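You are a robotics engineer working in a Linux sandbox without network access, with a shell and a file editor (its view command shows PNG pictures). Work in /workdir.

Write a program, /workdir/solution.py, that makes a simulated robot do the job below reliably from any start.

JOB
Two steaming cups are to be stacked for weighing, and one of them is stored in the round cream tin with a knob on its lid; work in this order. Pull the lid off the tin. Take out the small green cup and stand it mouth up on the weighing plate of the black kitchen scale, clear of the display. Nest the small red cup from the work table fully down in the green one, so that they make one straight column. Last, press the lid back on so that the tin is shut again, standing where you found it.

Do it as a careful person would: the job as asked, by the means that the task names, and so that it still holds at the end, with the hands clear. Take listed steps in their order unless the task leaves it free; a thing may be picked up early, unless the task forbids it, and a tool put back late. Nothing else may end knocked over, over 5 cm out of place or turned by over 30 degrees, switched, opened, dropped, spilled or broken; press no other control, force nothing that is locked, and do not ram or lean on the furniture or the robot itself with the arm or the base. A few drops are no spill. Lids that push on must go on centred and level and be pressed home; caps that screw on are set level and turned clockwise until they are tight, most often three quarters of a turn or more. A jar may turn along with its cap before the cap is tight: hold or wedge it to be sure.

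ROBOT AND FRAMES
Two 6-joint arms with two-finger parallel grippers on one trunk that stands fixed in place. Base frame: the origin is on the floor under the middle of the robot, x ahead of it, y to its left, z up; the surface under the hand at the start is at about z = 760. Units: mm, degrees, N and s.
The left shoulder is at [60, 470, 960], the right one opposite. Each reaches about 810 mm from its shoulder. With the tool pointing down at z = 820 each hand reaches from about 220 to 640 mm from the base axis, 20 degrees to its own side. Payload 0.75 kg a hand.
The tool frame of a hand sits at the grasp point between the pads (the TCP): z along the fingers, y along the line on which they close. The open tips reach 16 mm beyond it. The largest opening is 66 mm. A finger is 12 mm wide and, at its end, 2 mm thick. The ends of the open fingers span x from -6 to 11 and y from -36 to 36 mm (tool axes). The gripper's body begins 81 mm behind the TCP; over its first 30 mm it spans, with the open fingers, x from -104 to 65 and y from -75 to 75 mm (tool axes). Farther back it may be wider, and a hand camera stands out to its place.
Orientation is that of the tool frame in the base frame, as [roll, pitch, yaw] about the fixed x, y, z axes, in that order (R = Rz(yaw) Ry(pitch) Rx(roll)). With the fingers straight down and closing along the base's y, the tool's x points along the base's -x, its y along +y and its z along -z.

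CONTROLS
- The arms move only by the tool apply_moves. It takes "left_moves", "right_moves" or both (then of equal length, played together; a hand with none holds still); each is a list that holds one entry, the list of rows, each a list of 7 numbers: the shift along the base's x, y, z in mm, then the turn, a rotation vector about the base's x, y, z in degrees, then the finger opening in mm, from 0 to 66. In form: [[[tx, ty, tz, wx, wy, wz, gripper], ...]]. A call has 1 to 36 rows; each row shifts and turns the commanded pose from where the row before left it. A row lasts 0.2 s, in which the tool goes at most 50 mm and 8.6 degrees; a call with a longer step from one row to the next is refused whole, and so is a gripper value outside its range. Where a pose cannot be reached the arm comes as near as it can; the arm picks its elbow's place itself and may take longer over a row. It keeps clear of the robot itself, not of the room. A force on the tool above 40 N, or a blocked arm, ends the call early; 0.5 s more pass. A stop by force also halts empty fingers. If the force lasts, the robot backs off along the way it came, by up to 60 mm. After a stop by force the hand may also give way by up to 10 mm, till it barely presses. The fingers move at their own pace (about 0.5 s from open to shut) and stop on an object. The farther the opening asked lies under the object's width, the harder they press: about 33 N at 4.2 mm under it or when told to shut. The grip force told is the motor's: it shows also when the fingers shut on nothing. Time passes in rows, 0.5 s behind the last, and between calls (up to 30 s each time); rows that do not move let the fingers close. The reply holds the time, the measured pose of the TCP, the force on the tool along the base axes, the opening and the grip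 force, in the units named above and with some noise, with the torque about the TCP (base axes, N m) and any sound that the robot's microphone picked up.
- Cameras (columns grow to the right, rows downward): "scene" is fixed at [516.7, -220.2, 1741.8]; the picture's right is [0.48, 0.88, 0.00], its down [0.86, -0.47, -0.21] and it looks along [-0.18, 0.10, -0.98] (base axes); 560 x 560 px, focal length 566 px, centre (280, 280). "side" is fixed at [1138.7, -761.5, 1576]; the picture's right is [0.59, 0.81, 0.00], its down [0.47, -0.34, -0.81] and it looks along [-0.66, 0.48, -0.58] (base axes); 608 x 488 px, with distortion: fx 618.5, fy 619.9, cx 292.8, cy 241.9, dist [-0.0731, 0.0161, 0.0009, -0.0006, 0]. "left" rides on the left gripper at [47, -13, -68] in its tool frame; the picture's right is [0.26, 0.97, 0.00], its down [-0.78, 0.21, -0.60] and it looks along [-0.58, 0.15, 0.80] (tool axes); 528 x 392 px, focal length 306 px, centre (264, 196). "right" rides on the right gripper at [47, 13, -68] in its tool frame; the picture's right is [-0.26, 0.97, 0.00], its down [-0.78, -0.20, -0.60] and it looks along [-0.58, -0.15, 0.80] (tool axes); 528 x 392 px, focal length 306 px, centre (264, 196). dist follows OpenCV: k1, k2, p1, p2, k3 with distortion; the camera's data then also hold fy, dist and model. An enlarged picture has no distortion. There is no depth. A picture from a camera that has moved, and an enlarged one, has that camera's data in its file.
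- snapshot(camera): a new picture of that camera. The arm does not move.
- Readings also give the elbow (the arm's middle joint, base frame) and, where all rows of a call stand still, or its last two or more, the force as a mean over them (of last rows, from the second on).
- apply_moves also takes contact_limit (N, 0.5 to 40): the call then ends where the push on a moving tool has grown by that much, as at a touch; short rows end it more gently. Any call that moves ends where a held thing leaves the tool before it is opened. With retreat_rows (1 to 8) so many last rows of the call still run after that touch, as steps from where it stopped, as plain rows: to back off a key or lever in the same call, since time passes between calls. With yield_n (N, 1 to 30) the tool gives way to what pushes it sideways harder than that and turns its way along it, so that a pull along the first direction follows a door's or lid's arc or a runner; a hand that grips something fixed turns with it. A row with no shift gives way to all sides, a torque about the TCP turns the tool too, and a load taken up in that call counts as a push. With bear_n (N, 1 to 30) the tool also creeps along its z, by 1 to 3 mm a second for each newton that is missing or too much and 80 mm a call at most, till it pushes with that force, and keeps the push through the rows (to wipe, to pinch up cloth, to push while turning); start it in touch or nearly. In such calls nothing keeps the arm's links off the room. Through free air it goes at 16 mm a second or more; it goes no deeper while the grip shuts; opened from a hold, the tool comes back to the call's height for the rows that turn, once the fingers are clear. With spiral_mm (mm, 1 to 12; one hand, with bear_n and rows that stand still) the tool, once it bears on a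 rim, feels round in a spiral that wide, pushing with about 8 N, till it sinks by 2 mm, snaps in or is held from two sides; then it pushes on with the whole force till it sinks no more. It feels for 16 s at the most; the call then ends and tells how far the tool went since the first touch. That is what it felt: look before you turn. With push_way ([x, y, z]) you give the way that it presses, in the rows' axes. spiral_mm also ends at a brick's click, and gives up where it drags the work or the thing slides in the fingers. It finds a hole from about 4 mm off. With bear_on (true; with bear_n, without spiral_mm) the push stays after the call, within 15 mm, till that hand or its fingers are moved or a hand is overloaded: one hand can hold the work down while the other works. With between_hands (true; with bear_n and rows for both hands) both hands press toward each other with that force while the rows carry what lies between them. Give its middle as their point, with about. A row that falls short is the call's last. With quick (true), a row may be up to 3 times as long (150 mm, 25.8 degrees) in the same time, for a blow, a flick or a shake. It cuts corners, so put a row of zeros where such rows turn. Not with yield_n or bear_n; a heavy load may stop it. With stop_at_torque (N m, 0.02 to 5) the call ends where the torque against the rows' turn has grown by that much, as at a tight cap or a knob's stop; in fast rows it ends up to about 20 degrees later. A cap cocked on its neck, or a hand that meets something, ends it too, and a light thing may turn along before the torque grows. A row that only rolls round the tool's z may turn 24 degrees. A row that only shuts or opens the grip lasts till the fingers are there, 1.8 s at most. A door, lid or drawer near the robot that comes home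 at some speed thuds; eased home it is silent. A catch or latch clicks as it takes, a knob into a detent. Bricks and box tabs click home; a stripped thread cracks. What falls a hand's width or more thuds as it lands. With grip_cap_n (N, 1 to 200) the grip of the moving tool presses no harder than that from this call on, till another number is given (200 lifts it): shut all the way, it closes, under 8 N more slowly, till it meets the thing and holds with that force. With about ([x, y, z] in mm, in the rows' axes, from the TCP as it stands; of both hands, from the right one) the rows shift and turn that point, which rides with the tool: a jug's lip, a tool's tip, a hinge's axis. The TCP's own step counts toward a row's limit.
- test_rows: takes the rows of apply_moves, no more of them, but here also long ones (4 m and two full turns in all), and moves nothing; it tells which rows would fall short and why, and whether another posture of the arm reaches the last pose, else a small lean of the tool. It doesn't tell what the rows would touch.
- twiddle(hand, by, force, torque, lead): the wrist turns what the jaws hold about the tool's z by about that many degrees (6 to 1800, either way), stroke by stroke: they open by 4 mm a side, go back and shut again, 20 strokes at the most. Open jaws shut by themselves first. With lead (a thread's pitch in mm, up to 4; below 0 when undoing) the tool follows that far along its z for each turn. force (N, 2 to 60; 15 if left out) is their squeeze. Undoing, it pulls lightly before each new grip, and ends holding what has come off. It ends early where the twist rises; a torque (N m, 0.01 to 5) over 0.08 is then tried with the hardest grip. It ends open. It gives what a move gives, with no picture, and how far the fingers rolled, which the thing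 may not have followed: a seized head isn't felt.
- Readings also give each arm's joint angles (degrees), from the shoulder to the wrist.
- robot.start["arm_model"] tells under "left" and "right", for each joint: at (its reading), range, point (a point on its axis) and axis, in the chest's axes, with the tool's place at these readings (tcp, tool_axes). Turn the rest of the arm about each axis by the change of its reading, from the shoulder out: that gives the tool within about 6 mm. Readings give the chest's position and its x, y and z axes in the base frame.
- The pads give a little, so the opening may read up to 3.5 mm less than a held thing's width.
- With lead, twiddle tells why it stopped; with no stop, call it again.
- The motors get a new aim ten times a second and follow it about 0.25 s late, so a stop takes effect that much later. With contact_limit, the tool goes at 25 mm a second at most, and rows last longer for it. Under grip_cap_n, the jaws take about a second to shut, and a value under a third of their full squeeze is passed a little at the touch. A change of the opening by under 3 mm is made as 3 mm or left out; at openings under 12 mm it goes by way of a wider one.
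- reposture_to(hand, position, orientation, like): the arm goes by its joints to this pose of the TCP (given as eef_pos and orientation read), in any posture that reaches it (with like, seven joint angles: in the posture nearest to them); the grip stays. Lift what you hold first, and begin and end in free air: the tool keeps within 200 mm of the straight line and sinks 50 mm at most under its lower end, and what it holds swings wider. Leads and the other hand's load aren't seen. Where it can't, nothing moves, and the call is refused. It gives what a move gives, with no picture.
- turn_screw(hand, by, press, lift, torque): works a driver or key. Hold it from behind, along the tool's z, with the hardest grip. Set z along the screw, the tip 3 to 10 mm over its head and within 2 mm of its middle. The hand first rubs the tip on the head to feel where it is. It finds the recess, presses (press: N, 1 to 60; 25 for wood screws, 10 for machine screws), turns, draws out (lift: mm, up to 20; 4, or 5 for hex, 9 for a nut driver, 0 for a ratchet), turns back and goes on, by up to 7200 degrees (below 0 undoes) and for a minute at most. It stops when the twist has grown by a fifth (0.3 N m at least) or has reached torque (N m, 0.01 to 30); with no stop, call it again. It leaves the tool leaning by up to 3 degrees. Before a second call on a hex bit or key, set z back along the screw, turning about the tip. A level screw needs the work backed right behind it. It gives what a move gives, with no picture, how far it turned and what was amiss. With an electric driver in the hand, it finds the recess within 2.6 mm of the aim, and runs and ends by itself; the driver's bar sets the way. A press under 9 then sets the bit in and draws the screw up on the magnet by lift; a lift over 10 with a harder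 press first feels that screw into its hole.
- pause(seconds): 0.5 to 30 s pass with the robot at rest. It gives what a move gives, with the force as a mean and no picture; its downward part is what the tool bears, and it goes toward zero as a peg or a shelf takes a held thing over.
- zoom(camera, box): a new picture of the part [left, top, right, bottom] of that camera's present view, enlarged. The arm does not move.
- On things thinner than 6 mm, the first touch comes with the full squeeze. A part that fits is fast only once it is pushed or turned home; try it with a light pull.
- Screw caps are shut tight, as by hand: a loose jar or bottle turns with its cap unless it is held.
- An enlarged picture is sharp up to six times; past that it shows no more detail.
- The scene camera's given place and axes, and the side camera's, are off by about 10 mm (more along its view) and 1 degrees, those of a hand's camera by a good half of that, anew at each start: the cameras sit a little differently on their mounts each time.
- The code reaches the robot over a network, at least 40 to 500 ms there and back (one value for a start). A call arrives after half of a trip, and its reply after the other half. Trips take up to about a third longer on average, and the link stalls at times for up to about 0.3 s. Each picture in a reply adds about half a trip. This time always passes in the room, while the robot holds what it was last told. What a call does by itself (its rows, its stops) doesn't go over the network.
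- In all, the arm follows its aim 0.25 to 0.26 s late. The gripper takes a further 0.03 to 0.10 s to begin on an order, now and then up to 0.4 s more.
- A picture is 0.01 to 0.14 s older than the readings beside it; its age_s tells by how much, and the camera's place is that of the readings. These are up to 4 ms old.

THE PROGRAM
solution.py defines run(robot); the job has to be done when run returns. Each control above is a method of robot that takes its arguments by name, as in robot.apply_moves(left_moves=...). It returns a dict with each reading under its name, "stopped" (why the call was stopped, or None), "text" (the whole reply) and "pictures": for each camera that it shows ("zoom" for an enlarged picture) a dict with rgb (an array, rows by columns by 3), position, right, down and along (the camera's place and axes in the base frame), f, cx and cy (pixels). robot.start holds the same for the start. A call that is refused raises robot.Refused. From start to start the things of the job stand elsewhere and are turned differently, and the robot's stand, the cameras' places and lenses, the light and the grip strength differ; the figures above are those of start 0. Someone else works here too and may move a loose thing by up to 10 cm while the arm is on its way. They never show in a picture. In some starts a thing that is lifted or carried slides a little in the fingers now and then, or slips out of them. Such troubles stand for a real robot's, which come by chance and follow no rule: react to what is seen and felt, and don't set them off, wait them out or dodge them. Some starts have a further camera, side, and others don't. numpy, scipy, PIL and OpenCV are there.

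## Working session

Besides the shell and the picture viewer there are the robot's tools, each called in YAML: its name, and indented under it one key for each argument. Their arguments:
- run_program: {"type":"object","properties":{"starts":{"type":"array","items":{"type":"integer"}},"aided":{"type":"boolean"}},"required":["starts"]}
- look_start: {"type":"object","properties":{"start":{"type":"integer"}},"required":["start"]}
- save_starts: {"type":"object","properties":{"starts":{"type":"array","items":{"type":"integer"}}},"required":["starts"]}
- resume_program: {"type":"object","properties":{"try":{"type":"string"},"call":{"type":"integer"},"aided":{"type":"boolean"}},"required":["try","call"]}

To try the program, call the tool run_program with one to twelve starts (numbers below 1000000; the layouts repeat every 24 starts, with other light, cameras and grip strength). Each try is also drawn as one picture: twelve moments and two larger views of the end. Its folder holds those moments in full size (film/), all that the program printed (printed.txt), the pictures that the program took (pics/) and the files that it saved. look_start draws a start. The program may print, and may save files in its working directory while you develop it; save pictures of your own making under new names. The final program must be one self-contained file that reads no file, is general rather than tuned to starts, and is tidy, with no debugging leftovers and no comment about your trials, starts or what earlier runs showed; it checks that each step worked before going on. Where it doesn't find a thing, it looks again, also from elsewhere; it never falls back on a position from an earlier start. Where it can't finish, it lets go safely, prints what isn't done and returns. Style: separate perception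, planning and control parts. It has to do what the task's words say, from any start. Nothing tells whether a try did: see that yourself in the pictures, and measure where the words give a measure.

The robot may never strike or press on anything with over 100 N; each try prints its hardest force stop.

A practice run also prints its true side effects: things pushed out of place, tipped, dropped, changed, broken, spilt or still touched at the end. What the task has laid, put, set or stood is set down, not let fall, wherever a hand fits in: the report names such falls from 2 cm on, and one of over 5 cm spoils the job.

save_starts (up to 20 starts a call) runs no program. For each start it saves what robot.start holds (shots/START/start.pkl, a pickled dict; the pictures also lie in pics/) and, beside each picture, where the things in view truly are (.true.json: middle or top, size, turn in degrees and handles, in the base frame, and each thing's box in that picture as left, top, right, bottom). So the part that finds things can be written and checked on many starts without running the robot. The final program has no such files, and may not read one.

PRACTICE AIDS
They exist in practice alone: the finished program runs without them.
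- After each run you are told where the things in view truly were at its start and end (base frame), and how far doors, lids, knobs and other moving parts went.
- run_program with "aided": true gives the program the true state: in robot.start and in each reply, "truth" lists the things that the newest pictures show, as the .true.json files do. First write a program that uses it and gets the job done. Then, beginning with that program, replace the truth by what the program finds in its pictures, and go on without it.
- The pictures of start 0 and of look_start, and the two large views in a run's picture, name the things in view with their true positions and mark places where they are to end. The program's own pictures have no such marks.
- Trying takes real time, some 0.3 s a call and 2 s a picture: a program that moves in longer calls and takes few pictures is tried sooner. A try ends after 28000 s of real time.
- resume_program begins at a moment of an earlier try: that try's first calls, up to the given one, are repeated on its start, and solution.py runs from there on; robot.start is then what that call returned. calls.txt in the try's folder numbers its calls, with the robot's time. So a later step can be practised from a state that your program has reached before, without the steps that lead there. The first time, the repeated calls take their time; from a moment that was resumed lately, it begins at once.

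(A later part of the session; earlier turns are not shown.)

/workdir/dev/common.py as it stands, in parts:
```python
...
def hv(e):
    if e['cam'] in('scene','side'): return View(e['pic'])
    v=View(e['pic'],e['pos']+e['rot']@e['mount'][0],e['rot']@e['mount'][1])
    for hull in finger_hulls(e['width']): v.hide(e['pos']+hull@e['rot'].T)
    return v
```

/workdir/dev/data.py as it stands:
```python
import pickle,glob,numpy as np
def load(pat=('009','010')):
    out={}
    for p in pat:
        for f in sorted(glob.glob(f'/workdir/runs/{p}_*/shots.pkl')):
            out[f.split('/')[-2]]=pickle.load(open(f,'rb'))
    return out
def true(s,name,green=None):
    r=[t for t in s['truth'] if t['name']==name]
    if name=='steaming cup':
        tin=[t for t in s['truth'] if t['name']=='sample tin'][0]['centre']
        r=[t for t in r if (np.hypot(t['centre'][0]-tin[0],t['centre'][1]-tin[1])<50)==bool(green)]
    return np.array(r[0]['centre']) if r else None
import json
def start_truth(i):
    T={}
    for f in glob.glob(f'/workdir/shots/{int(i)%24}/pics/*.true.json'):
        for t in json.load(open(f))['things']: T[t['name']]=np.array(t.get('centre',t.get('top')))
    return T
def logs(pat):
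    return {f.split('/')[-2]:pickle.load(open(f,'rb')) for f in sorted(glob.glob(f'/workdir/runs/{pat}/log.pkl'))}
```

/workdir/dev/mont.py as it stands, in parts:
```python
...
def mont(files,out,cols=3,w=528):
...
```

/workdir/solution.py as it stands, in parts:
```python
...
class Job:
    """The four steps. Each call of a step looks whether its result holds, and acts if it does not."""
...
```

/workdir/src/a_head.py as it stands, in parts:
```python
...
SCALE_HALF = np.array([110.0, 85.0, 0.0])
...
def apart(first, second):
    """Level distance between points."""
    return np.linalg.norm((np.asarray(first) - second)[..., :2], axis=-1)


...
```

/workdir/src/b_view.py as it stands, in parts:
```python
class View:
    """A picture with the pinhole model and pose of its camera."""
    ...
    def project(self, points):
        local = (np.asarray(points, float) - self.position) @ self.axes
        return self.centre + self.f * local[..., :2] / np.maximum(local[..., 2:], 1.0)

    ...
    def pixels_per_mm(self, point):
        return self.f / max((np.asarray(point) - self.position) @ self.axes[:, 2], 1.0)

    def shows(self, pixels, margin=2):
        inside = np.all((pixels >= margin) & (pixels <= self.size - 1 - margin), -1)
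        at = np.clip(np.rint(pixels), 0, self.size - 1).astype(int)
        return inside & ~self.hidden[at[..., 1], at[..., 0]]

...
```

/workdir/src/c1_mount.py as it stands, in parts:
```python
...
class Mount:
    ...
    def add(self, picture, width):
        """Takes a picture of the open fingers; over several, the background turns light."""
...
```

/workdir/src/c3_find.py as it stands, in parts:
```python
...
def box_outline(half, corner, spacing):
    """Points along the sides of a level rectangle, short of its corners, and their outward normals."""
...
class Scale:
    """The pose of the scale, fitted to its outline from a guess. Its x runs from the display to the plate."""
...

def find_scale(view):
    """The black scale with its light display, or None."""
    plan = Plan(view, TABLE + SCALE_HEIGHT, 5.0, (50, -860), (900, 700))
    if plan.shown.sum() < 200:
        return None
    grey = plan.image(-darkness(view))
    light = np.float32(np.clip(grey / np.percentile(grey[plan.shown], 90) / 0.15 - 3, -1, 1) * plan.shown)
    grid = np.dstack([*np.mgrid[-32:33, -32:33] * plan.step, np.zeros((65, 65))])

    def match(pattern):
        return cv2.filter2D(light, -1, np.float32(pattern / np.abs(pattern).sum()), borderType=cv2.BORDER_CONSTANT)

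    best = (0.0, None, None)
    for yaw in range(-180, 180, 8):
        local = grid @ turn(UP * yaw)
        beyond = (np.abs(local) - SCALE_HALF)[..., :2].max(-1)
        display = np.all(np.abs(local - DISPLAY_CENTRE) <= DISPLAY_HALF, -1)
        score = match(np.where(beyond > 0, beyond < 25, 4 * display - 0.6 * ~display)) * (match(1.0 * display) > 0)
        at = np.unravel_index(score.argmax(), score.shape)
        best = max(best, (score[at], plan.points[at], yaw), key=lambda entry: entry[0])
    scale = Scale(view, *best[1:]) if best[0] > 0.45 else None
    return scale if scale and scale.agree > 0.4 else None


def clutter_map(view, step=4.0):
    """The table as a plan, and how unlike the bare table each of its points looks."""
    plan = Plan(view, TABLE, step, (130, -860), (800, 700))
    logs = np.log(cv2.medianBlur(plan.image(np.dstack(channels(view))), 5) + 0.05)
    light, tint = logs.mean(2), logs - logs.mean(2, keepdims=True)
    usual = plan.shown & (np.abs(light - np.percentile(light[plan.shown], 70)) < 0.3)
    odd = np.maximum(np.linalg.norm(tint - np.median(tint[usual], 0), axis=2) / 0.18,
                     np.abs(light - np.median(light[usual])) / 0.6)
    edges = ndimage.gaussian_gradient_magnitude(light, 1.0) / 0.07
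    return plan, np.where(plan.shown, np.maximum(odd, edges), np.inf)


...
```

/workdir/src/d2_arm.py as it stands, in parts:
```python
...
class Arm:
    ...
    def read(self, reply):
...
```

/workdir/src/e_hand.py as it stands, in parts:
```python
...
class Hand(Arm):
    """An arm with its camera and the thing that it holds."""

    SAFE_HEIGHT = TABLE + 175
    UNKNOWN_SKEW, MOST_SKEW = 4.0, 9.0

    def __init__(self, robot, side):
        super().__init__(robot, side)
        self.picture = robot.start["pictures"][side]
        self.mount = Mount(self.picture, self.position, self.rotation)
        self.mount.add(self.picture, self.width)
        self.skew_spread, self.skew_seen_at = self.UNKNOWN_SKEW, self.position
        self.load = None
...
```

```bash
cd /workdir; grep -v BAD runs/040_start*/dbg.txt | cut -c1-190
```

```text
runs/040_start51/dbg.txt: #2 t=6 locate red
runs/040_start51/dbg.txt:     fit #10 red [ 759.6 -214.8  802. ] d [ 1.6  1.  -0.6] ax [2.2 2.3] /3 1.00 0.58 
runs/040_start51/dbg.txt:     fit #10 red [ 730.5 -227.4  813.9] d [-19.6  -5.7  14.8] ax [-51.3 -25. ] /95 1.00 0.67 
runs/040_start51/dbg.txt:     fit #10 red [ 751.3 -217.4  786.9] d [-8.9  1.   2.8] ax [-12.1  -6.1] /166 1.00 0.52 
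runs/040_start51/dbg.txt:     fit #10 red [ 748.3 -220.1  790.2] d [-12.3  -1.5   6.2] ax [-13.5  -9.5] /163 1.00 0.50 
runs/040_start51/dbg.txt:     fit #10 red [ 748.  -220.   790.3] d [-3.3 -2.6  3.4] ax [-13.8  -9.5] /163 1.00 0.50 
runs/040_start51/dbg.txt:     fit #10 red [ 730.5 -227.4  813.9] d [-0. -0. -0.] ax [-51.3 -25. ] /95 1.00 0.67 
runs/040_start51/dbg.txt:     fit #12 red [ 753.5 -212.1  816.1] d [-10.1  -1.5   3.8] ax [-1.9 -1.5] /2 1.00 0.57 
runs/040_start51/dbg.txt:     fit #12 red [ 752.2 -212.3  816.9] d [-1.3 -0.2  0.8] ax [-2.3 -1.2] /3 1.00 0.56 
runs/040_start51/dbg.txt:     fit #12 red [ 753.4 -212.2  816.5] d [-10.2  -1.6   4.2] ax [-1.3 -1.2] /2 1.00 0.50 
runs/040_start51/dbg.txt:     fit #12 red [ 753.9 -211.3  816.2] d [-21.1  -3.8  14.2] ax [-1.3  0.4] /1 1.00 0.53 
runs/040_start51/dbg.txt:     fit #12 red [ 752.9 -211.6  816.7] d [-1.  -0.3  0.5] ax [-1.8  0.3] /2 1.00 0.52 
runs/040_start51/dbg.txt:     fit #12 red [ 744.2 -214.8  804.4] d [ 6.2  6.  -4.7] ax [-14.7  -5.9] /164 1.00 0.50 
runs/040_start51/dbg.txt:     fit #12 red [ 748.7 -213.2  800.5] d [-1.2  2.3  0.5] ax [-9.5 -3.7] /170 1.00 0.50 
runs/040_start51/dbg.txt:     fit #12 red [ 741.  -215.5  807. ] d [-4.9  1.1  5.9] ax [-18.9  -6.3] /160 1.00 0.52 
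runs/040_start51/dbg.txt:     fit #12 red [ 749.  -213.5  800.5] d [-11.1  -0.4   8.4] ax [-9.5 -4.7] /169 1.00 0.50 
runs/040_start51/dbg.txt:     fit #16 red [ 765.1 -213.7  808.6] d [-12.4   1.3   6.6] ax [0.8 1. ] /1 1.00 0.52 
runs/040_start51/dbg.txt:     fit #16 red [ 783.2 -215.9  790.8] d [-7.2  0.6 -0.1] ax [ -8.4 -17.8] /20 1.00 0.52 
runs/040_start51/dbg.txt:     fit #16 red [ 783.9 -215.8  774.4] d [ 3.1  3.5 -2.7] ax [  1.2 -14.8] /165 1.00 0.50 
runs/040_start51/dbg.txt:     fit #16 red [ 784.6 -215.5  789.2] d [ 1.5  0.4 -1.5] ax [ -9.3 -17.4] /20 1.00 0.53 
runs/040_start51/dbg.txt:     fit #25 red [315.9 235.5 790.8] d [  5.9 -12.    0.8] ax [ 0.4 -0.4] /1 1.00 0.97 
runs/040_start51/dbg.txt:   at [316.7 234.7 791.2] /0.1 left skew [-0.  -0.5  0. ]  tin[338,-110,800] cup[314,236,775] ale[338,90,769] lid[338,-110,848]
runs/040_start57/dbg.txt: #2 t=5 locate red
runs/040_start57/dbg.txt:     fit #10 red [ 732.3 -262.7  806.1] d [-12.7   2.3   4.1] ax [1.2 2. ] /2 1.00 0.51 
runs/040_start57/dbg.txt:     fit #10 red [ 732.9 -262.6  805.6] d [ 0.7  0.  -0.4] ax [1.5 1.9] /2 1.00 0.51 
runs/040_start57/dbg.txt:     fit #19 red [292.1 171.3 791.7] d [-22.9   8.8   1.7] ax [7.3 3.6] /8 1.00 0.87 
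runs/040_start57/dbg.txt:   at [314.4 182.4 793.6] /1.0 left skew [ 7.  -1.5  0. ]  tin[328,-160,800] cup[315,175,775] ale[328,40,769] lid[328,-160,848]
```

```bash
cd /workdir; cat > dev/t36.py <<'E'
import glob,re,numpy as np
best={}
for f in sorted(glob.glob('/workdir/runs/0[234]*_start*/dbg.txt')):
    t=open(f).read(); s=int(f.split('start')[1].split('/')[0])
    for side in('left','right'):
        v=[np.hypot(float(a),float(b)) for a,b in re.findall(side+r' skew \[\s*(\S+)\s+(\S+)',t)]
        if v: best[s,side]=max(best.get((s,side),0),round(float(np.median(v)),1))
print(len(best),np.sort(list(best.values())).tolist())
print(sorted(best.items(),key=lambda x:-x[1])[:8])
E
python dev/t36.py; grep -n "   at " runs/038_start57/dbg.txt | cut -c1-110
```

```text
121 [0.5, 0.5, 0.6, 0.6, 0.6, 0.7, 0.7, 0.7, 0.8, 0.8, 0.8, 0.8, 0.8, 0.8, 0.9, 0.9, 0.9, 0.9, 0.9, 1.0, 1.0, 1.0, 1.0, 1.1, 1.1, 1.1, 1.2, 1.2, 1.2, 1.2, 1.3, 1.3, 1.3, 1.3, 1.4, 1.4, 1.5, 1.5, 1.5, 1.6, 1.6, 1.6, 1.6, 1.6, 1.6, 1.7, 1.7, 1.8, 1.8, 1.8, 1.9, 1.9, 1.9, 1.9, 1.9, 1.9, 1.9, 2.0, 2.0, 2.0, 2.1, 2.2, 2.2, 2.3, 2.3, 2.4, 2.5, 2.5, 2.5, 2.6, 2.6, 2.7, 2.7, 2.8, 2.9, 2.9, 3.0, 3.0, 3.0, 3.1, 3.1, 3.1, 3.2, 3.2, 3.2, 3.2, 3.3, 3.3, 3.3, 3.3, 3.3, 3.4, 3.4, 3.4, 3.5, 3.7, 3.8, 3.8, 3.8, 3.9, 3.9, 4.0, 4.1, 4.1, 4.1, 4.1, 4.1, 4.2, 4.5, 4.5, 4.7, 4.7, 4.7, 4.8, 5.1, 5.1, 5.3, 5.6, 6.7, 7.0, 7.5]
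[((57, 'left'), 7.5), ((9, 'left'), 7.0), ((33, 'left'), 6.7), ((221, 'left'), 5.6), ((5, 'left'), 5.3), ((29, 'left'), 5.1), ((53, 'left'), 5.1), ((34, 'right'), 4.8)]
11:   at [ 325.  -156.6  866.4] /0.0 right skew [0.4 0.5 0. ]  tin[328,-160,800] cup[315,175,775] lid[328,-160
21:   at [ 326.6 -155.9  867. ] /0.0 right skew [0.6 0.4 0. ]  tin[328,-160,800] cup[315,175,775] lid[328,-160
44:   at [ 393.1 -363.5  799.3] /0.0 right skew [1.2 0.3 0. ]  tin[328,-160,800] cup[315,175,775] lid[393,-368
50:   at [ 325.5 -153.5  795.4] /0.3 right skew [ 1.3 -0.2  0. ]  tin[328,-160,800] cup[328,-160,779] cup[315,
58:   at [ 325.  -153.5  795.6] /0.0 right skew [ 1.3 -0.2  0. ]  tin[328,-160,800] cup[328,-160,779] cup[315,
81:   at [351.2  54.7 813.4] /0.9 left skew [ 6.  -0.9  0. ]  tin[328,-160,800] cup[353,45,793] cup[315,175,77
91:   at [315.4 182.6 791.1] /0.6 left skew [ 7.4 -0.5  0. ]  tin[328,-160,800] cup[353,45,793] cup[315,175,77
95:   at [317.9 183.  790.1] /0.1 left skew [ 7.6 -0.5  0. ]  tin[328,-160,800] cup[353,45,793] cup[315,175,77
107:   at [317.3 182.5 790.4] /0.0 left skew [ 7.6 -0.3  0. ]  tin[328,-160,800] cup[353,45,793] cup[315,175,7
111:   at [317.5 182.4 790.2] /0.2 left skew [ 7.5 -0.4  0. ]  tin[328,-160,800] cup[353,45,793] cup[315,175,7
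139:   at [ 393.3 -363.2  799.2] /0.0 right skew [1.  0.3 0. ]  tin[328,-160,800] cup[353,46,793] cup[353,46,8
143:   at [ 325.2 -155.3  839.9] /0.4 right skew [1.  0.5 0. ]  tin[328,-160,800] cup[353,46,793] cup[353,46,8
153:   at [ 393.1 -363.6  799.4] /0.0 right skew [1.1 0.2 0. ]  tin[328,-160,800] cup[353,46,793] cup[353,46,8
180:   at [ 326.7 -156.9  866.8] /0.0 right skew [0.7 0.4 0. ]  tin[328,-160,800] cup[353,46,793] cup[353,46,8
```

```bash
cd /workdir; sed -i 's/UNKNOWN_SKEW, MOST_SKEW = 4.0, 9.0/UNKNOWN_SKEW, MOST_SKEW = 4.0, 11.0/' src/e_hand.py; cat > dev/x5.py <<'E'

_ji=Job.__init__
def _init(s,r): _ji(s,r); s.cameras=[]
Job.__init__=_init
E
cat src/*.py dev/dbg.py dev/x5.py > solution.py
```

```text
(no output)
```

run_program:
  starts: [60,61,62,63]
  aided: true

```text
start 60: the program ran to its end; ended at 351 s after 262 calls; force stops 0; side effects: none; picture: runs/041_start60/film.png
truly, at the start (base frame, mm): sample tin middle [450.0, -279.0, 800.0], turned -90.0 degrees; kitchen scale pan top [468.0, -79.0, 778.0], turned -90.0 degrees; steaming cup middle [346.0, 103.0, 775.0], turned 21.0 degrees; kitchen scale middle [450.0, -79.0, 769.0], turned -90.0 degrees; kitchen scale tare button middle [364.0, -134.0, 779.0], slid to -0.0 (shut 0.0, open 2.0); lid middle [450.0, -279.0, 848.0], turned -90.0 degrees; raw noodle nest middle [317.0, 405.0, 769.0]
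truly, at the end (base frame, mm): sample tin middle [453.0, -279.0, 800.0], turned -91.0 degrees; steaming cup middle [460.0, -95.0, 793.0], turned -91.0 degrees; kitchen scale pan top [468.0, -79.0, 778.0], turned -90.0 degrees; steaming cup middle [460.0, -95.0, 804.0], turned -47.0 degrees; cup top [460.0, -95.0, 782.0], turned -91.0 degrees; die cap middle [370.0, 532.0, 797.0], turned -127.0 degrees; noodle press barrel middle [405.0, 505.0, 799.0], turned -127.0 degrees; raw noodle nest middle [257.0, 463.0, 769.0]; raw noodle nest middle [351.0, 527.0, 768.0]; mesh steaming mat middle [355.0, 506.0, 767.0], its own corners [[271.0, 657.0, 774.0], [219.0, 394.0, 774.0], [490.0, 412.0, 765.0], [494.0, 644.0, 773.0]], 100% lying open; raw noodle nest middle [273.0, 564.0, 769.0]; raw noodle nest middle [317.0, 405.0, 769.0]; noodle press plunger middle [440.0, 478.0, 800.0], turned -127.0 degrees; bamboo tray middle [376.0, 499.0, 765.0], turned -57.0 degrees; lid middle [453.0, -279.0, 848.0], turned -92.0 degrees; raw noodle nest middle [340.0, 622.0, 770.0]
truly, parts that move: kitchen scale tare button slides from 0 (shut) to 2 (open) mm: -0 at the start, -0 to -0 on the way, -0 at the end
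the green cup is not where it was seen | The job is done.

start 61: the program ran to its end; ended at 253 s after 144 calls; force stops 0; side effects: none; picture: runs/041_start61/film.png
truly, at the start (base frame, mm): sample tin middle [440.0, -210.0, 800.0], turned -90.0 degrees; kitchen scale pan top [458.0, -10.0, 778.0], turned -90.0 degrees; steaming cup middle [437.0, 188.0, 775.0], turned 40.0 degrees; lid middle [440.0, -210.0, 848.0], turned -90.0 degrees; kitchen scale middle [440.0, -10.0, 769.0], turned -90.0 degrees; kitchen scale tare button middle [354.0, -65.0, 779.0], slid to -0.0 (shut 0.0, open 2.0); raw noodle nest middle [467.0, 405.0, 769.0]; raw noodle nest middle [407.0, 463.0, 769.0]
truly, at the end (base frame, mm): sample tin middle [440.0, -210.0, 800.0], turned -90.0 degrees; steaming cup middle [440.0, -210.0, 779.0], turned -90.0 degrees; kitchen scale pan top [458.0, -10.0, 778.0], turned -90.0 degrees; steaming cup middle [437.0, 188.0, 775.0], turned 40.0 degrees; cup top [440.0, -210.0, 768.0], turned -90.0 degrees; raw noodle nest middle [407.0, 463.0, 769.0]; raw noodle nest middle [423.0, 564.0, 769.0]; die cap middle [520.0, 532.0, 797.0], turned -127.0 degrees; raw noodle nest middle [467.0, 405.0, 769.0]; lid middle [500.0, -428.0, 782.0], turned -119.0 degrees; raw noodle nest middle [501.0, 527.0, 768.0]; mesh steaming mat middle [505.0, 506.0, 767.0], its own corners [[421.0, 657.0, 774.0], [369.0, 394.0, 774.0], [639.0, 412.0, 765.0], [643.0, 644.0, 773.0]], 100% lying open; raw noodle nest middle [490.0, 622.0, 770.0]; bamboo tray middle [526.0, 499.0, 765.0], turned -57.0 degrees; noodle press barrel middle [555.0, 505.0, 799.0], turned -127.0 degrees; noodle press plunger middle [589.0, 478.0, 800.0], turned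 -127.0 degrees
truly, parts that move: kitchen scale tare button slides from 0 (shut) to 2 (open) mm: -0 at the start, -0 to -0 on the way, -0 at the end; dial turns from 0 (shut) to 355 (open) degrees: 0 at the start, 0 to 0 on the way, 0 at the end
the scale is not to be found | Not done: stand the green cup on the weighing plate; nest the red cup in the green one; pr

start 62: the program ran to its end; ended at 286 s after 180 calls; force stops 0; side effects: none; picture: runs/041_start62/film.png
truly, at the start (base frame, mm): sample tin middle [450.0, -243.0, 800.0], turned -90.0 degrees; kitchen scale pan top [468.0, -43.0, 778.0], turned -90.0 degrees; steaming cup middle [369.0, 139.0, 775.0], turned -22.0 degrees; lid middle [450.0, -243.0, 848.0], turned -90.0 degrees; kitchen scale tare button middle [364.0, -98.0, 779.0], slid to -0.0 (shut 0.0, open 2.0); kitchen scale middle [450.0, -43.0, 769.0], turned -90.0 degrees
truly, at the end (base frame, mm): sample tin middle [452.0, -243.0, 800.0], turned -90.0 degrees; steaming cup middle [482.0, -45.0, 793.0], turned -70.0 degrees; kitchen scale pan top [468.0, -43.0, 778.0], turned -90.0 degrees; steaming cup middle [482.0, -44.0, 804.0], turned -73.0 degrees; cup top [482.0, -45.0, 782.0], turned -70.0 degrees; noodle press barrel middle [405.0, 555.0, 799.0], turned -127.0 degrees; raw noodle nest middle [317.0, 455.0, 769.0]; raw noodle nest middle [257.0, 513.0, 769.0]; noodle press plunger middle [439.0, 528.0, 800.0], turned -127.0 degrees; mesh steaming mat middle [355.0, 556.0, 767.0], its own corners [[271.0, 707.0, 774.0], [219.0, 444.0, 774.0], [489.0, 462.0, 765.0], [493.0, 694.0, 773.0]], 100% lying open; bamboo tray middle [376.0, 549.0, 765.0], turned -57.0 degrees; lid middle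 [452.0, -243.0, 848.0], turned -90.0 degrees
truly, parts that move: kitchen scale tare button slides from 0 (shut) to 2 (open) mm: -0 at the start, -0 to -0 on the way, -0 at the end; dial turns from 0 (shut) to 355 (open) degrees: 0 at the start, 0 to 0 on the way, 0 at the end
The job is done.

start 63: the program ran to its end; ended at 333 s after 237 calls; force stops 0; side effects: none; picture: runs/041_start63/film.png
truly, at the start (base frame, mm): sample tin middle [450.0, -335.0, 800.0], turned -90.0 degrees; kitchen scale pan top [468.0, -135.0, 778.0], turned -90.0 degrees; steaming cup middle [345.0, 142.0, 775.0], turned 39.0 degrees; lid middle [450.0, -335.0, 848.0], turned -90.0 degrees; kitchen scale tare button middle [364.0, -190.0, 779.0], slid to -0.0 (shut 0.0, open 2.0); kitchen scale middle [450.0, -135.0, 769.0], turned -90.0 degrees
truly, at the end (base frame, mm): sample tin middle [457.0, -333.0, 800.0], turned -90.0 degrees; steaming cup middle [466.0, -134.0, 793.0], turned -52.0 degrees; kitchen scale pan top [468.0, -135.0, 778.0], turned -90.0 degrees; steaming cup middle [466.0, -134.0, 804.0], turned -53.0 degrees; cup top [466.0, -134.0, 782.0], turned -52.0 degrees; lid middle [457.0, -333.0, 848.0], turned -93.0 degrees; die cap middle [370.0, 582.0, 797.0], turned -127.0 degrees; noodle press barrel middle [405.0, 555.0, 799.0], turned -127.0 degrees; raw noodle nest middle [317.0, 455.0, 769.0]; raw noodle nest middle [257.0, 513.0, 769.0]; noodle press plunger middle [439.0, 528.0, 800.0], turned -127.0 degrees; raw noodle nest middle [351.0, 577.0, 768.0]; mesh steaming mat middle [355.0, 556.0, 767.0], its own corners [[271.0, 707.0, 774.0], [219.0, 444.0, 774.0], [489.0, 462.0, 765.0], [493.0, 694.0, 773.0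]], 100% lying open; bamboo tray middle [376.0, 549.0, 765.0], turned -57.0 degrees; raw noodle nest middle [273.0, 614.0, 769.0]; raw noodle nest middle [340.0, 672.0, 770.0]
truly, parts that move: kitchen scale tare button slides from 0 (shut) to 2 (open) mm: -0 at the start, -0 to -0 on the way, -0 at the end; dial turns from 0 (shut) to 355 (open) degrees: 0 at the start, 0 to 0 on the way, 0 at the end
stopped in row 9 (right hand): the held thing left the tool; the commanded pose i | The job is done.
```

```bash
cd /workdir/dev; cat > t37.py <<'E'
from common import *
import pickle,os
L=pickle.load(open('/workdir/runs/041_start61/log.pkl','rb'))
es=[e for e in L if e['tag']=='survey_plate']
ims=[]
for e in es[:12]:
    v=hv(e); im=v.rgb[:,:,::-1].copy(); im[v.hidden]//=2; im[v.hidden]+=np.uint8([60,0,0]); ims.append(im)
mont(ims,'/workdir/view/a.png',4,400)
bad=[]
for i in sorted(int(x) for x in os.listdir('/workdir/shots')):
    S=pickle.load(open(f'/workdir/shots/{i}/start.pkl','rb'))
    T=start_truth(i)['kitchen scale pan']
    r=[]
    for cam in('scene','side'):
        s=find_scale(View(S['pictures'][cam]))
        r.append(None if s is None else (int(apart(s.plate,T)),round(float(s.agree),2)))
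    if None in r or max(x[0] for x in r)>35 or min(x[1] for x in r)<0.55: print(i,r)
E
python t37.py
```

```text
0 [(22, 0.57), None]
2 [(22, 0.46), (6, 0.74)]
3 [(6, 0.56), None]
5 [(10, 0.43), (6, 0.58)]
7 [(6, 0.64), None]
8 [(18, 0.75), (11, 0.5)]
9 [None, (3, 0.61)]
11 [None, (12, 0.74)]
12 [(24, 0.86), None]
13 [(21, 0.49), None]
14 [(19, 0.76), (13, 0.53)]
15 [(43, 0.43), (21, 0.54)]
16 [(13, 0.58), None]
17 [(6, 0.65), (11, 0.49)]
18 [(12, 0.89), (8, 0.43)]
20 [(8, 0.69), (9, 0.51)]
21 [None, None]
22 [(6, 0.67), None]
23 [None, (4, 0.68)]
201 [(20, 0.4), (24, 0.5)]
202 [(17, 0.54), (4, 0.42)]
203 [(12, 0.6), None]
204 [(6, 0.42), (1, 0.43)]
205 [(10, 0.42), (6, 0.49)]
206 [(11, 0.9), (47, 0.57)]
207 [(10, 0.62), (21, 0.5)]
208 [None, None]
209 [(5, 0.49), (15, 0.78)]
210 [(17, 0.58), None]
213 [None, None]
214 [(23, 0.86), None]
215 [None, (11, 0.42)]
217 [(17, 0.72), (14, 0.49)]
218 [(29, 0.71), (7, 0.44)]
219 [(3, 0.57), (16, 0.51)]
220 [(6, 0.51), None]
221 [None, (11, 0.56)]
222 [(21, 0.42), (16, 0.44)]
223 [(17, 0.57), (21, 0.43)]
225 [(19, 0.46), (8, 0.46)]
227 [(16, 0.57), None]
228 [(18, 0.85), (3, 0.43)]
229 [None, None]
231 [(16, 0.89), None]
232 [(20, 0.76), (3, 0.44)]
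233 [(22, 0.47), None]
234 [(11, 0.76), (7, 0.49)]
235 [(28, 0.61), (6, 0.54)]
236 [None, (13, 0.74)]
237 [None, None]
238 [(20, 0.56), None]
240 [None, (12, 0.58)]
241 [(6, 0.72), None]
242 [(6, 0.54), (19, 0.74)]
243 [(16, 0.64), None]
244 [None, (8, 0.53)]
245 [(10, 0.68), (6, 0.47)]
246 [(60, 0.46), (14, 0.64)]
247 [None, (5, 0.57)]
248 [(8, 0.82), (12, 0.43)]
249 [None, None]
250 [(17, 0.56), (25, 0.49)]
252 [(18, 0.54), None]
253 [None, None]
254 [(11, 0.81), None]
255 [(36, 0.67), (30, 0.46)]
256 [(6, 0.49), (15, 0.53)]
257 [(23, 0.83), (11, 0.47)]
259 [(14, 0.74), None]
```

View /workdir/view/a.png

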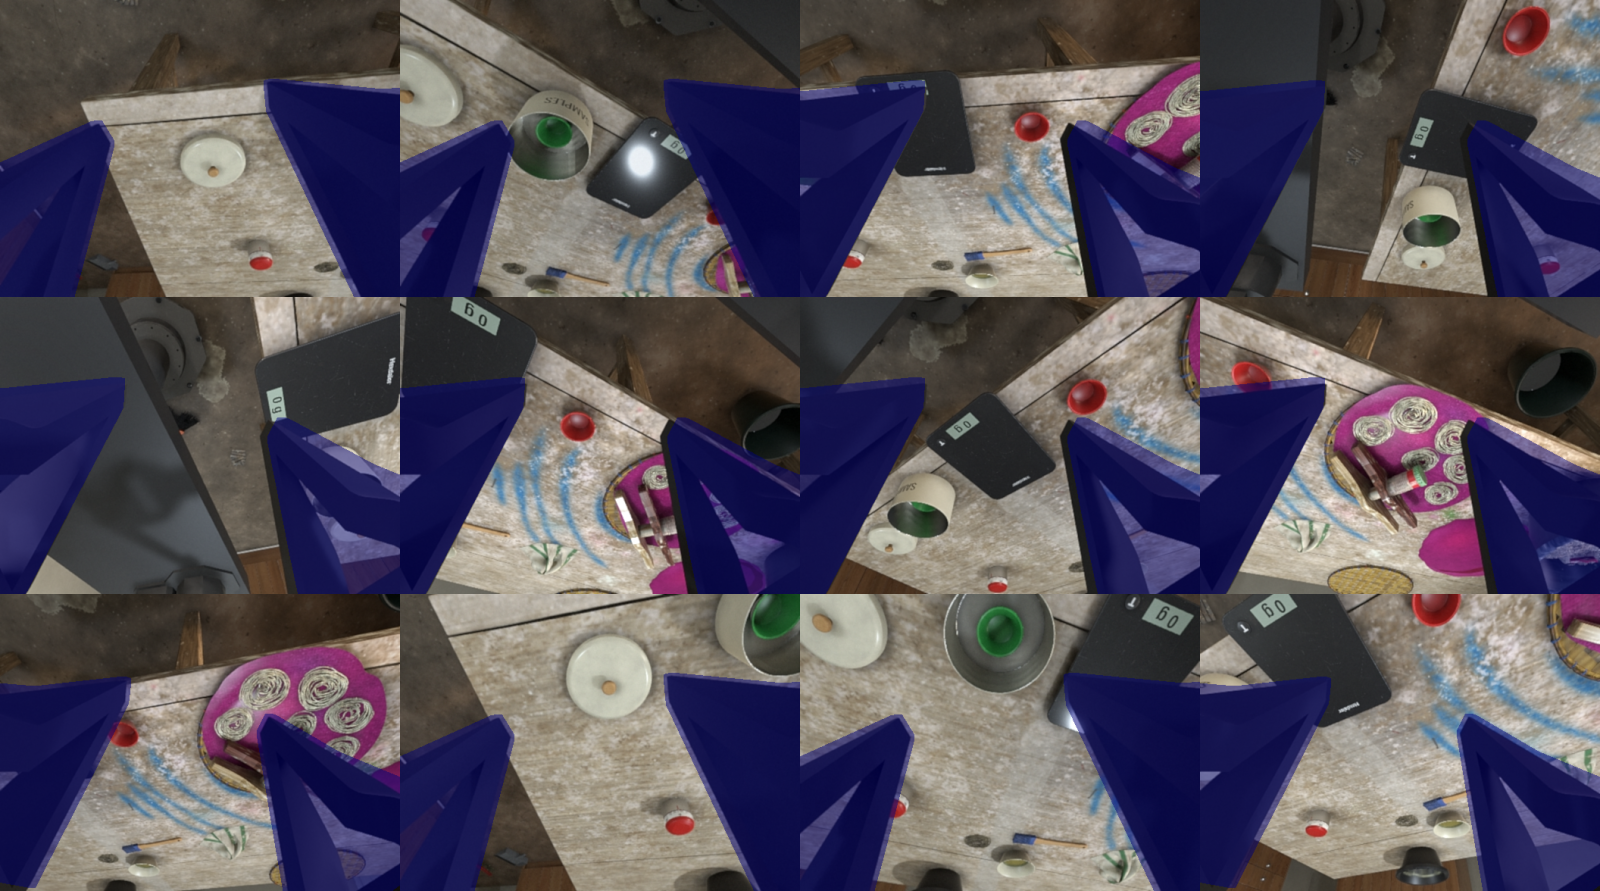

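```bash
cd /workdir/dev; grep -c "scale #.* None" ../runs/0[23]*/dbg.txt | grep -v ":0" ; cat ../runs/0[23]*/dbg.txt | grep -o "'ag [0-9.]*" | sort | uniq -c | head -12; cat > t38.py <<'E'
from common import *
import pickle,os
L=pickle.load(open('/workdir/runs/041_start61/log.pkl','rb'))
es=[e for e in L if e['tag']=='survey_plate']
for e in es[:12]: print(e['n'],e['cam'],e['mount'][0],e['mount'][2],e['width'])
src=open('/workdir/src/c3_find.py').read()
a=src.index('def find_scale'); b=src.index('def clutter_map')
exec(src[a:b].replace("    scale = Scale(view","    print(best); s=Scale(view,*best[1:]); print(s.agree,s.centre)\n    scale = Scale(view"))
for e in es[:12]:
    print(e['n']); find_scale(hv(e))
E
python t38.py
```

```text
../runs/021_start0/dbg.txt:6
../runs/021_start13/dbg.txt:10
../runs/021_start16/dbg.txt:2
../runs/021_start2/dbg.txt:1
../runs/021_start22/dbg.txt:2
../runs/030_start37/dbg.txt:2
../runs/038_start57/dbg.txt:1
../runs/038_start9/dbg.txt:1
      3 'ag 0.40
      4 'ag 0.42
      2 'ag 0.43
      8 'ag 0.44
      3 'ag 0.46
      4 'ag 0.47
      1 'ag 0.49
      4 'ag 0.50
      6 'ag 0.51
      2 'ag 0.53
      2 'ag 0.54
      2 'ag 0.56
48 right [ 42.3  18.4 -63.4] True 65.6
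50 right [ 42.3  18.4 -63.4] True 65.6
54 left [ 46.8 -12.7 -68.8] False 66.0
56 left [ 46.8 -12.7 -68.8] False 66.0
58 left [ 46.8 -12.7 -68.8] False 66.0
60 left [ 46.8 -12.7 -68.8] False 66.0
62 left [ 46.8 -12.7 -68.8] False 66.0
65 left [ 46.8 -12.7 -68.8] False 66.0
67 left [ 52.3 -13.4 -79.9] True 66.0
70 right [ 42.3  18.4 -63.4] True 65.6
72 right [ 42.3  18.4 -63.4] True 65.6
75 left [ 52.3 -13.4 -79.9] True 66.0
48
(np.float32(0.39793056), array([ 815., -705.,  778.]), -92)
0.041666666666666664 [ 794.4 -707.6  778. ]
50
(np.float32(0.4573946), array([470.,   5., 778.]), -84)
0.2777777777777778 [465.5  10.1 778. ]
54
(np.float32(0.46637613), array([460.,  10., 778.]), -180)
0.08333333333333333 [449.9   8.  778. ]
56
(np.float32(0.48336184), array([435., -10., 778.]), 84)
0.1388888888888889 [438.9 -12.  778. ]
58
(np.float32(0.3037872), array([ 335., -145.,  778.]), -44)
0.013888888888888888 [ 331.9 -134.5  778. ]
60
(np.float32(0.3651554), array([445.,  30., 778.]), -100)
0.1388888888888889 [455.9  24.8 778. ]
62
(np.float32(0.6101927), array([435., -20., 778.]), 84)
0.1527777777777778 [438. -21. 778.]
65
(np.float32(0.41161004), array([560., 450., 778.]), 100)
0.1388888888888889 [565.6 453.  778. ]
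67
(np.float32(0.4094187), array([535., 445., 778.]), 124)
0.19444444444444445 [523.  446.2 778. ]
70
(np.float32(0.32237393), array([ 810., -695.,  778.]), -68)
0.0 [ 809.1 -696.1  778. ]
72
(np.float32(0.41526765), array([475., -30., 778.]), 172)
0.25 [476.  -17.1 778. ]
75
(np.float32(0.5812479), array([465.,   5., 778.]), -180)
0.20833333333333334 [466.    0.7 778. ]
```

```bash
cd /workdir/dev; cat > t39.py <<'E'
from common import *
import pickle,os
cases=[]
for d in sorted(glob.glob('/workdir/runs/0[234]*_start*')):
    try: L=pickle.load(open(d+'/log.pkl','rb'))
    except Exception: continue
    s=int(d.split('start')[1]); T=start_truth(s)['kitchen scale pan']
    for e in L:
        if e['cam'] in('scene','side'): cases.append((d.split('/')[-1],s,e['n'],e['cam'],e['tag'],e['pic'],T))
        elif '/041' in d and e['tag'] in('survey_plate','locate') and not e['load'] and e['mount'][2]:
            v=hv(e); pts=box_outline(SCALE_HALF,18,9)[0]+T-[18,0,0]
            if v.shows(v.project(pts)).mean()>0.7: cases.append((d.split('/')[-1],s,e['n'],e['cam'],e['tag'],e,T))
seen=set(); out=[]
for c in cases:
    k=(c[1],c[3],c[4],c[2]>70) if c[3] in('scene','side') else c[:3]
    if k not in seen: seen.add(k); out.append(c)
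pickle.dump(out,open('/tmp/scalecases.pkl','wb')); print(len(out))
E
python t39.py; cat > t40.py <<'E'
from common import *
import pickle
C=pickle.load(open('/tmp/scalecases.pkl','rb'))
R=[]
for d,s,n,cam,tag,pic,T in C:
    v=View(pic) if cam in('scene','side') else hv(pic)
    sc=find_scale(v)
    R.append((0 if sc is None else sc.agree,d,n,cam,None if sc is None else int(apart(sc.plate,T)),v,sc,T))
R.sort(key=lambda r:r[0])
print(len(R),'none',sum(r[6] is None for r in R),'far',[(r[1:5]) for r in R if r[4] and r[4]>35])
print([(round(float(r[0]),2),)+r[1:5] for r in R[:30]])
ims=[];got=set()
for a,d,n,cam,err,v,sc,T in R:
    if (d,cam) in got: continue
    got.add((d,cam))
    im=v.rgb[:,:,::-1].copy()
    if sc:
        for q in v.project(sc.centre+box_outline(SCALE_HALF,18,9)[0]@sc.axes.T): cv2.circle(im,tuple(np.rint(q).astype(int)),1,(0,255,255),-1)
    w=int(420*v.pixels_per_mm(T)); a_=cv2.resize(cv2.getRectSubPix(im,(w,w),tuple(map(float,v.project(T)))),(300,300))
    cv2.putText(a_,f'{d[:3]}/{d[9:]} {cam} {a:.2f}',(4,20),0,0.6,(0,255,255),2); ims.append(a_)
    if len(ims)==15: break
mont(ims,'/workdir/view/a.png',5,300)
E
python t40.py
```

```text
320
320 none 34 far [('041_start60', 4, 'right', 55), ('024_start15', 3, 'scene', 47), ('024_start15', 74, 'scene', 47), ('024_start15', 44, 'scene', 47), ('024_start15', 73, 'scene', 47)]
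[(0.0, '021_start0', 35, 'side', None), (0.0, '021_start0', 80, 'side', None), (0.0, '021_start13', 37, 'side', None), (0.0, '021_start22', 46, 'side', None), (0.0, '021_start8', 223, 'side', None), (0.0, '023_start11', 128, 'side', None), (0.0, '023_start9', 3, 'scene', None), (0.0, '028_start27', 123, 'side', None), (0.0, '029_start30', 87, 'side', None), (0.0, '030_start32', 48, 'side', None), (0.0, '030_start32', 113, 'side', None), (0.0, '030_start33', 50, 'side', None), (0.0, '030_start33', 103, 'side', None), (0.0, '030_start37', 3, 'scene', None), (0.0, '030_start37', 107, 'scene', None), (0.0, '034_start51', 93, 'side', None), (0.0, '034_start52', 131, 'side', None), (0.0, '038_start221', 14, 'side', None), (0.0, '038_start55', 3, 'scene', None), (0.0, '038_start55', 93, 'scene', None), (0.0, '038_start57', 51, 'scene', None), (0.0, '041_start60', 153, 'left', None), (0.0, '041_start61', 10, 'right', None), (0.0, '041_start61', 50, 'right', None), (0.0, '041_start61', 75, 'left', None), (0.0, '041_start61', 84, 'right', None), (0.0, '041_start61', 87, 'left', None), (0.0, '041_start61', 97, 'left', None), (0.0, '041_start61', 106, 'right', None), (0.0, '041_start61', 109, 'left', None)]
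```

View /workdir/view/a.png

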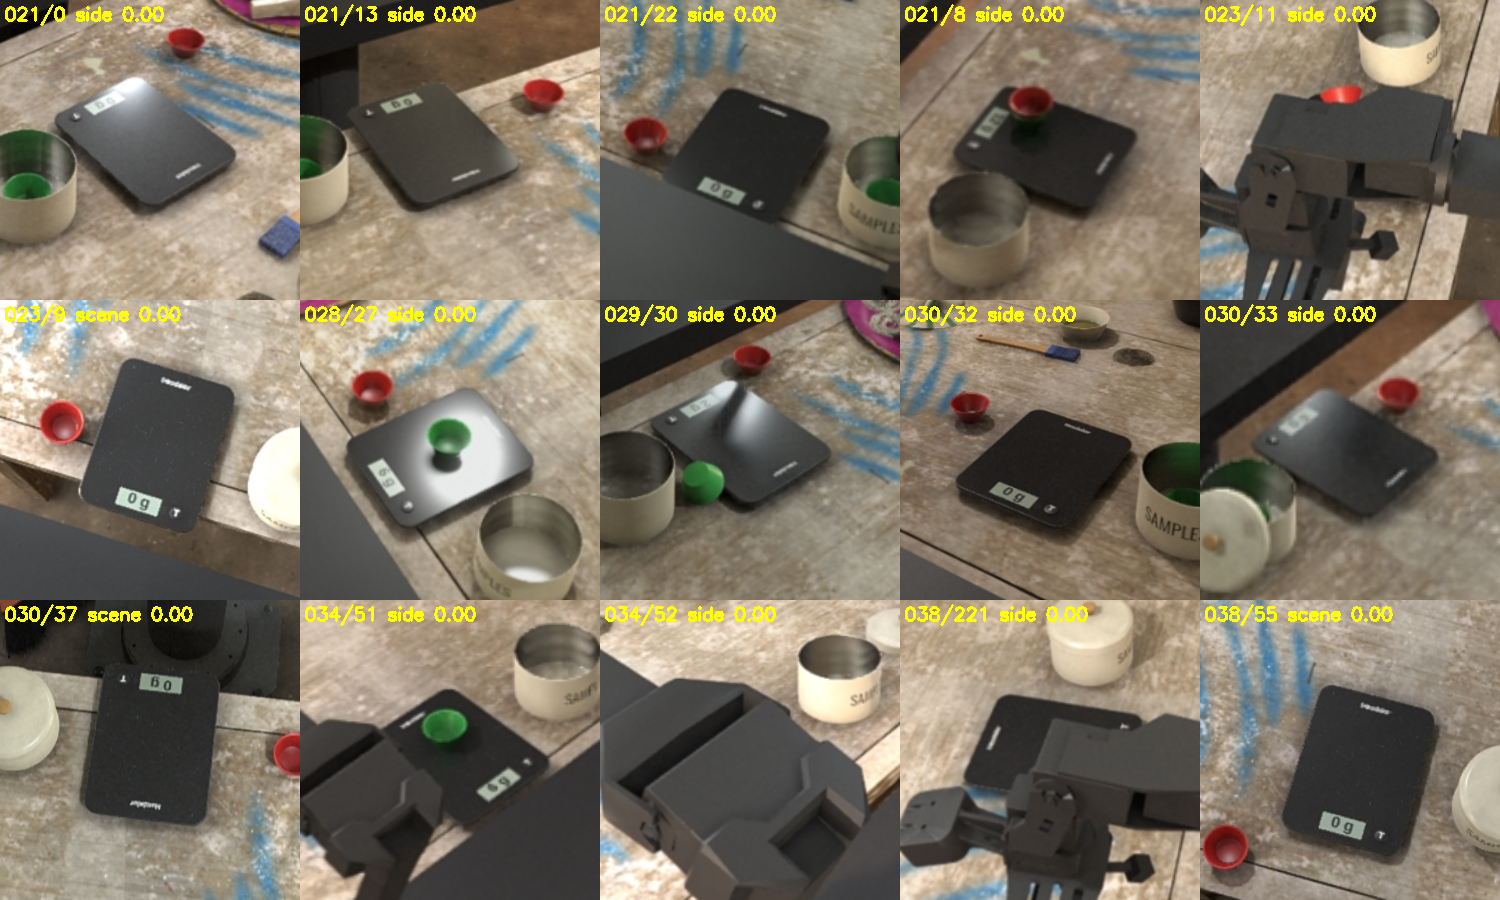

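```bash
cd /workdir/dev; cat > t41.py <<'E'
from common import *
import pickle
C=pickle.load(open('/tmp/scalecases.pkl','rb'))
src=open('/workdir/src/c3_find.py').read()
a=src.index('def find_scale'); b=src.index('def clutter_map')
exec(src[a:b].replace("    scale = Scale(view","    return best\n    scale = Scale(view").replace('def find_scale','def tmpl'))
seen=set()
for d,s,n,cam,tag,pic,T in C:
    v=View(pic) if cam in('scene','side') else hv(pic)
    if (s,cam) in seen: continue
    if find_scale(v) is None:
        seen.add((s,cam))
        b=tmpl(v); c=T-[18,0,0]
        print(d,n,cam,'tmpl %.2f'%b[0],(b[1]-c)[:2],b[2],'fit from tmpl %.2f'%Scale(v,b[1],b[2]).agree,'from truth %.2f'%Scale(v,c,0).agree)
E
python t41.py
```

```text
021_start0 35 side tmpl 0.42 [-386.   30.] -180 fit from tmpl 0.18 from truth 0.50
021_start13 37 side tmpl 0.52 [25.  0.] -92 fit from tmpl 0.25 from truth 0.26
021_start22 46 side tmpl 0.68 [14. -5.] -4 fit from tmpl 0.38 from truth 0.42
021_start8 223 side tmpl 0.70 [5. 7.] -4 fit from tmpl 0.39 from truth 0.38
023_start11 128 side tmpl 0.40 [-241.  230.] -180 fit from tmpl 0.01 from truth 0.22
023_start9 3 scene tmpl 0.66 [ 67. -10.] -180 fit from tmpl 0.39 from truth 0.36
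028_start27 123 side tmpl 0.41 [-213.  350.] -180 fit from tmpl 0.03 from truth 0.28
029_start30 87 side tmpl 0.42 [ 42. -20.] -60 fit from tmpl 0.17 from truth 0.35
030_start32 48 side tmpl 0.67 [ -5. -13.] -4 fit from tmpl 0.39 from truth 0.39
030_start33 50 side tmpl 0.58 [57. 10.] -92 fit from tmpl 0.31 from truth 0.44
030_start37 3 scene tmpl 0.69 [45.  0.] -180 fit from tmpl 0.29 from truth 0.54
034_start51 93 side tmpl 0.51 [47.  0.] -180 fit from tmpl 0.36 from truth 0.42
034_start52 131 side tmpl 0.41 [-246. -195.] -180 fit from tmpl 0.01 from truth 0.24
038_start221 14 side tmpl 0.49 [50. -4.] -180 fit from tmpl 0.25 from truth 0.49
038_start55 3 scene tmpl 0.81 [ -5. -25.] -4 fit from tmpl 0.39 from truth 0.29
038_start57 51 scene tmpl 0.64 [ 42. -15.] -180 fit from tmpl 0.33 from truth 0.62
041_start60 153 left tmpl 0.63 [10. 39.] -84 fit from tmpl 0.29 from truth 0.12
041_start61 10 right tmpl 0.49 [ 20. -50.] 100 fit from tmpl 0.35 from truth 0.07
041_start61 75 left tmpl 0.58 [25. 15.] -180 fit from tmpl 0.21 from truth 0.39
```

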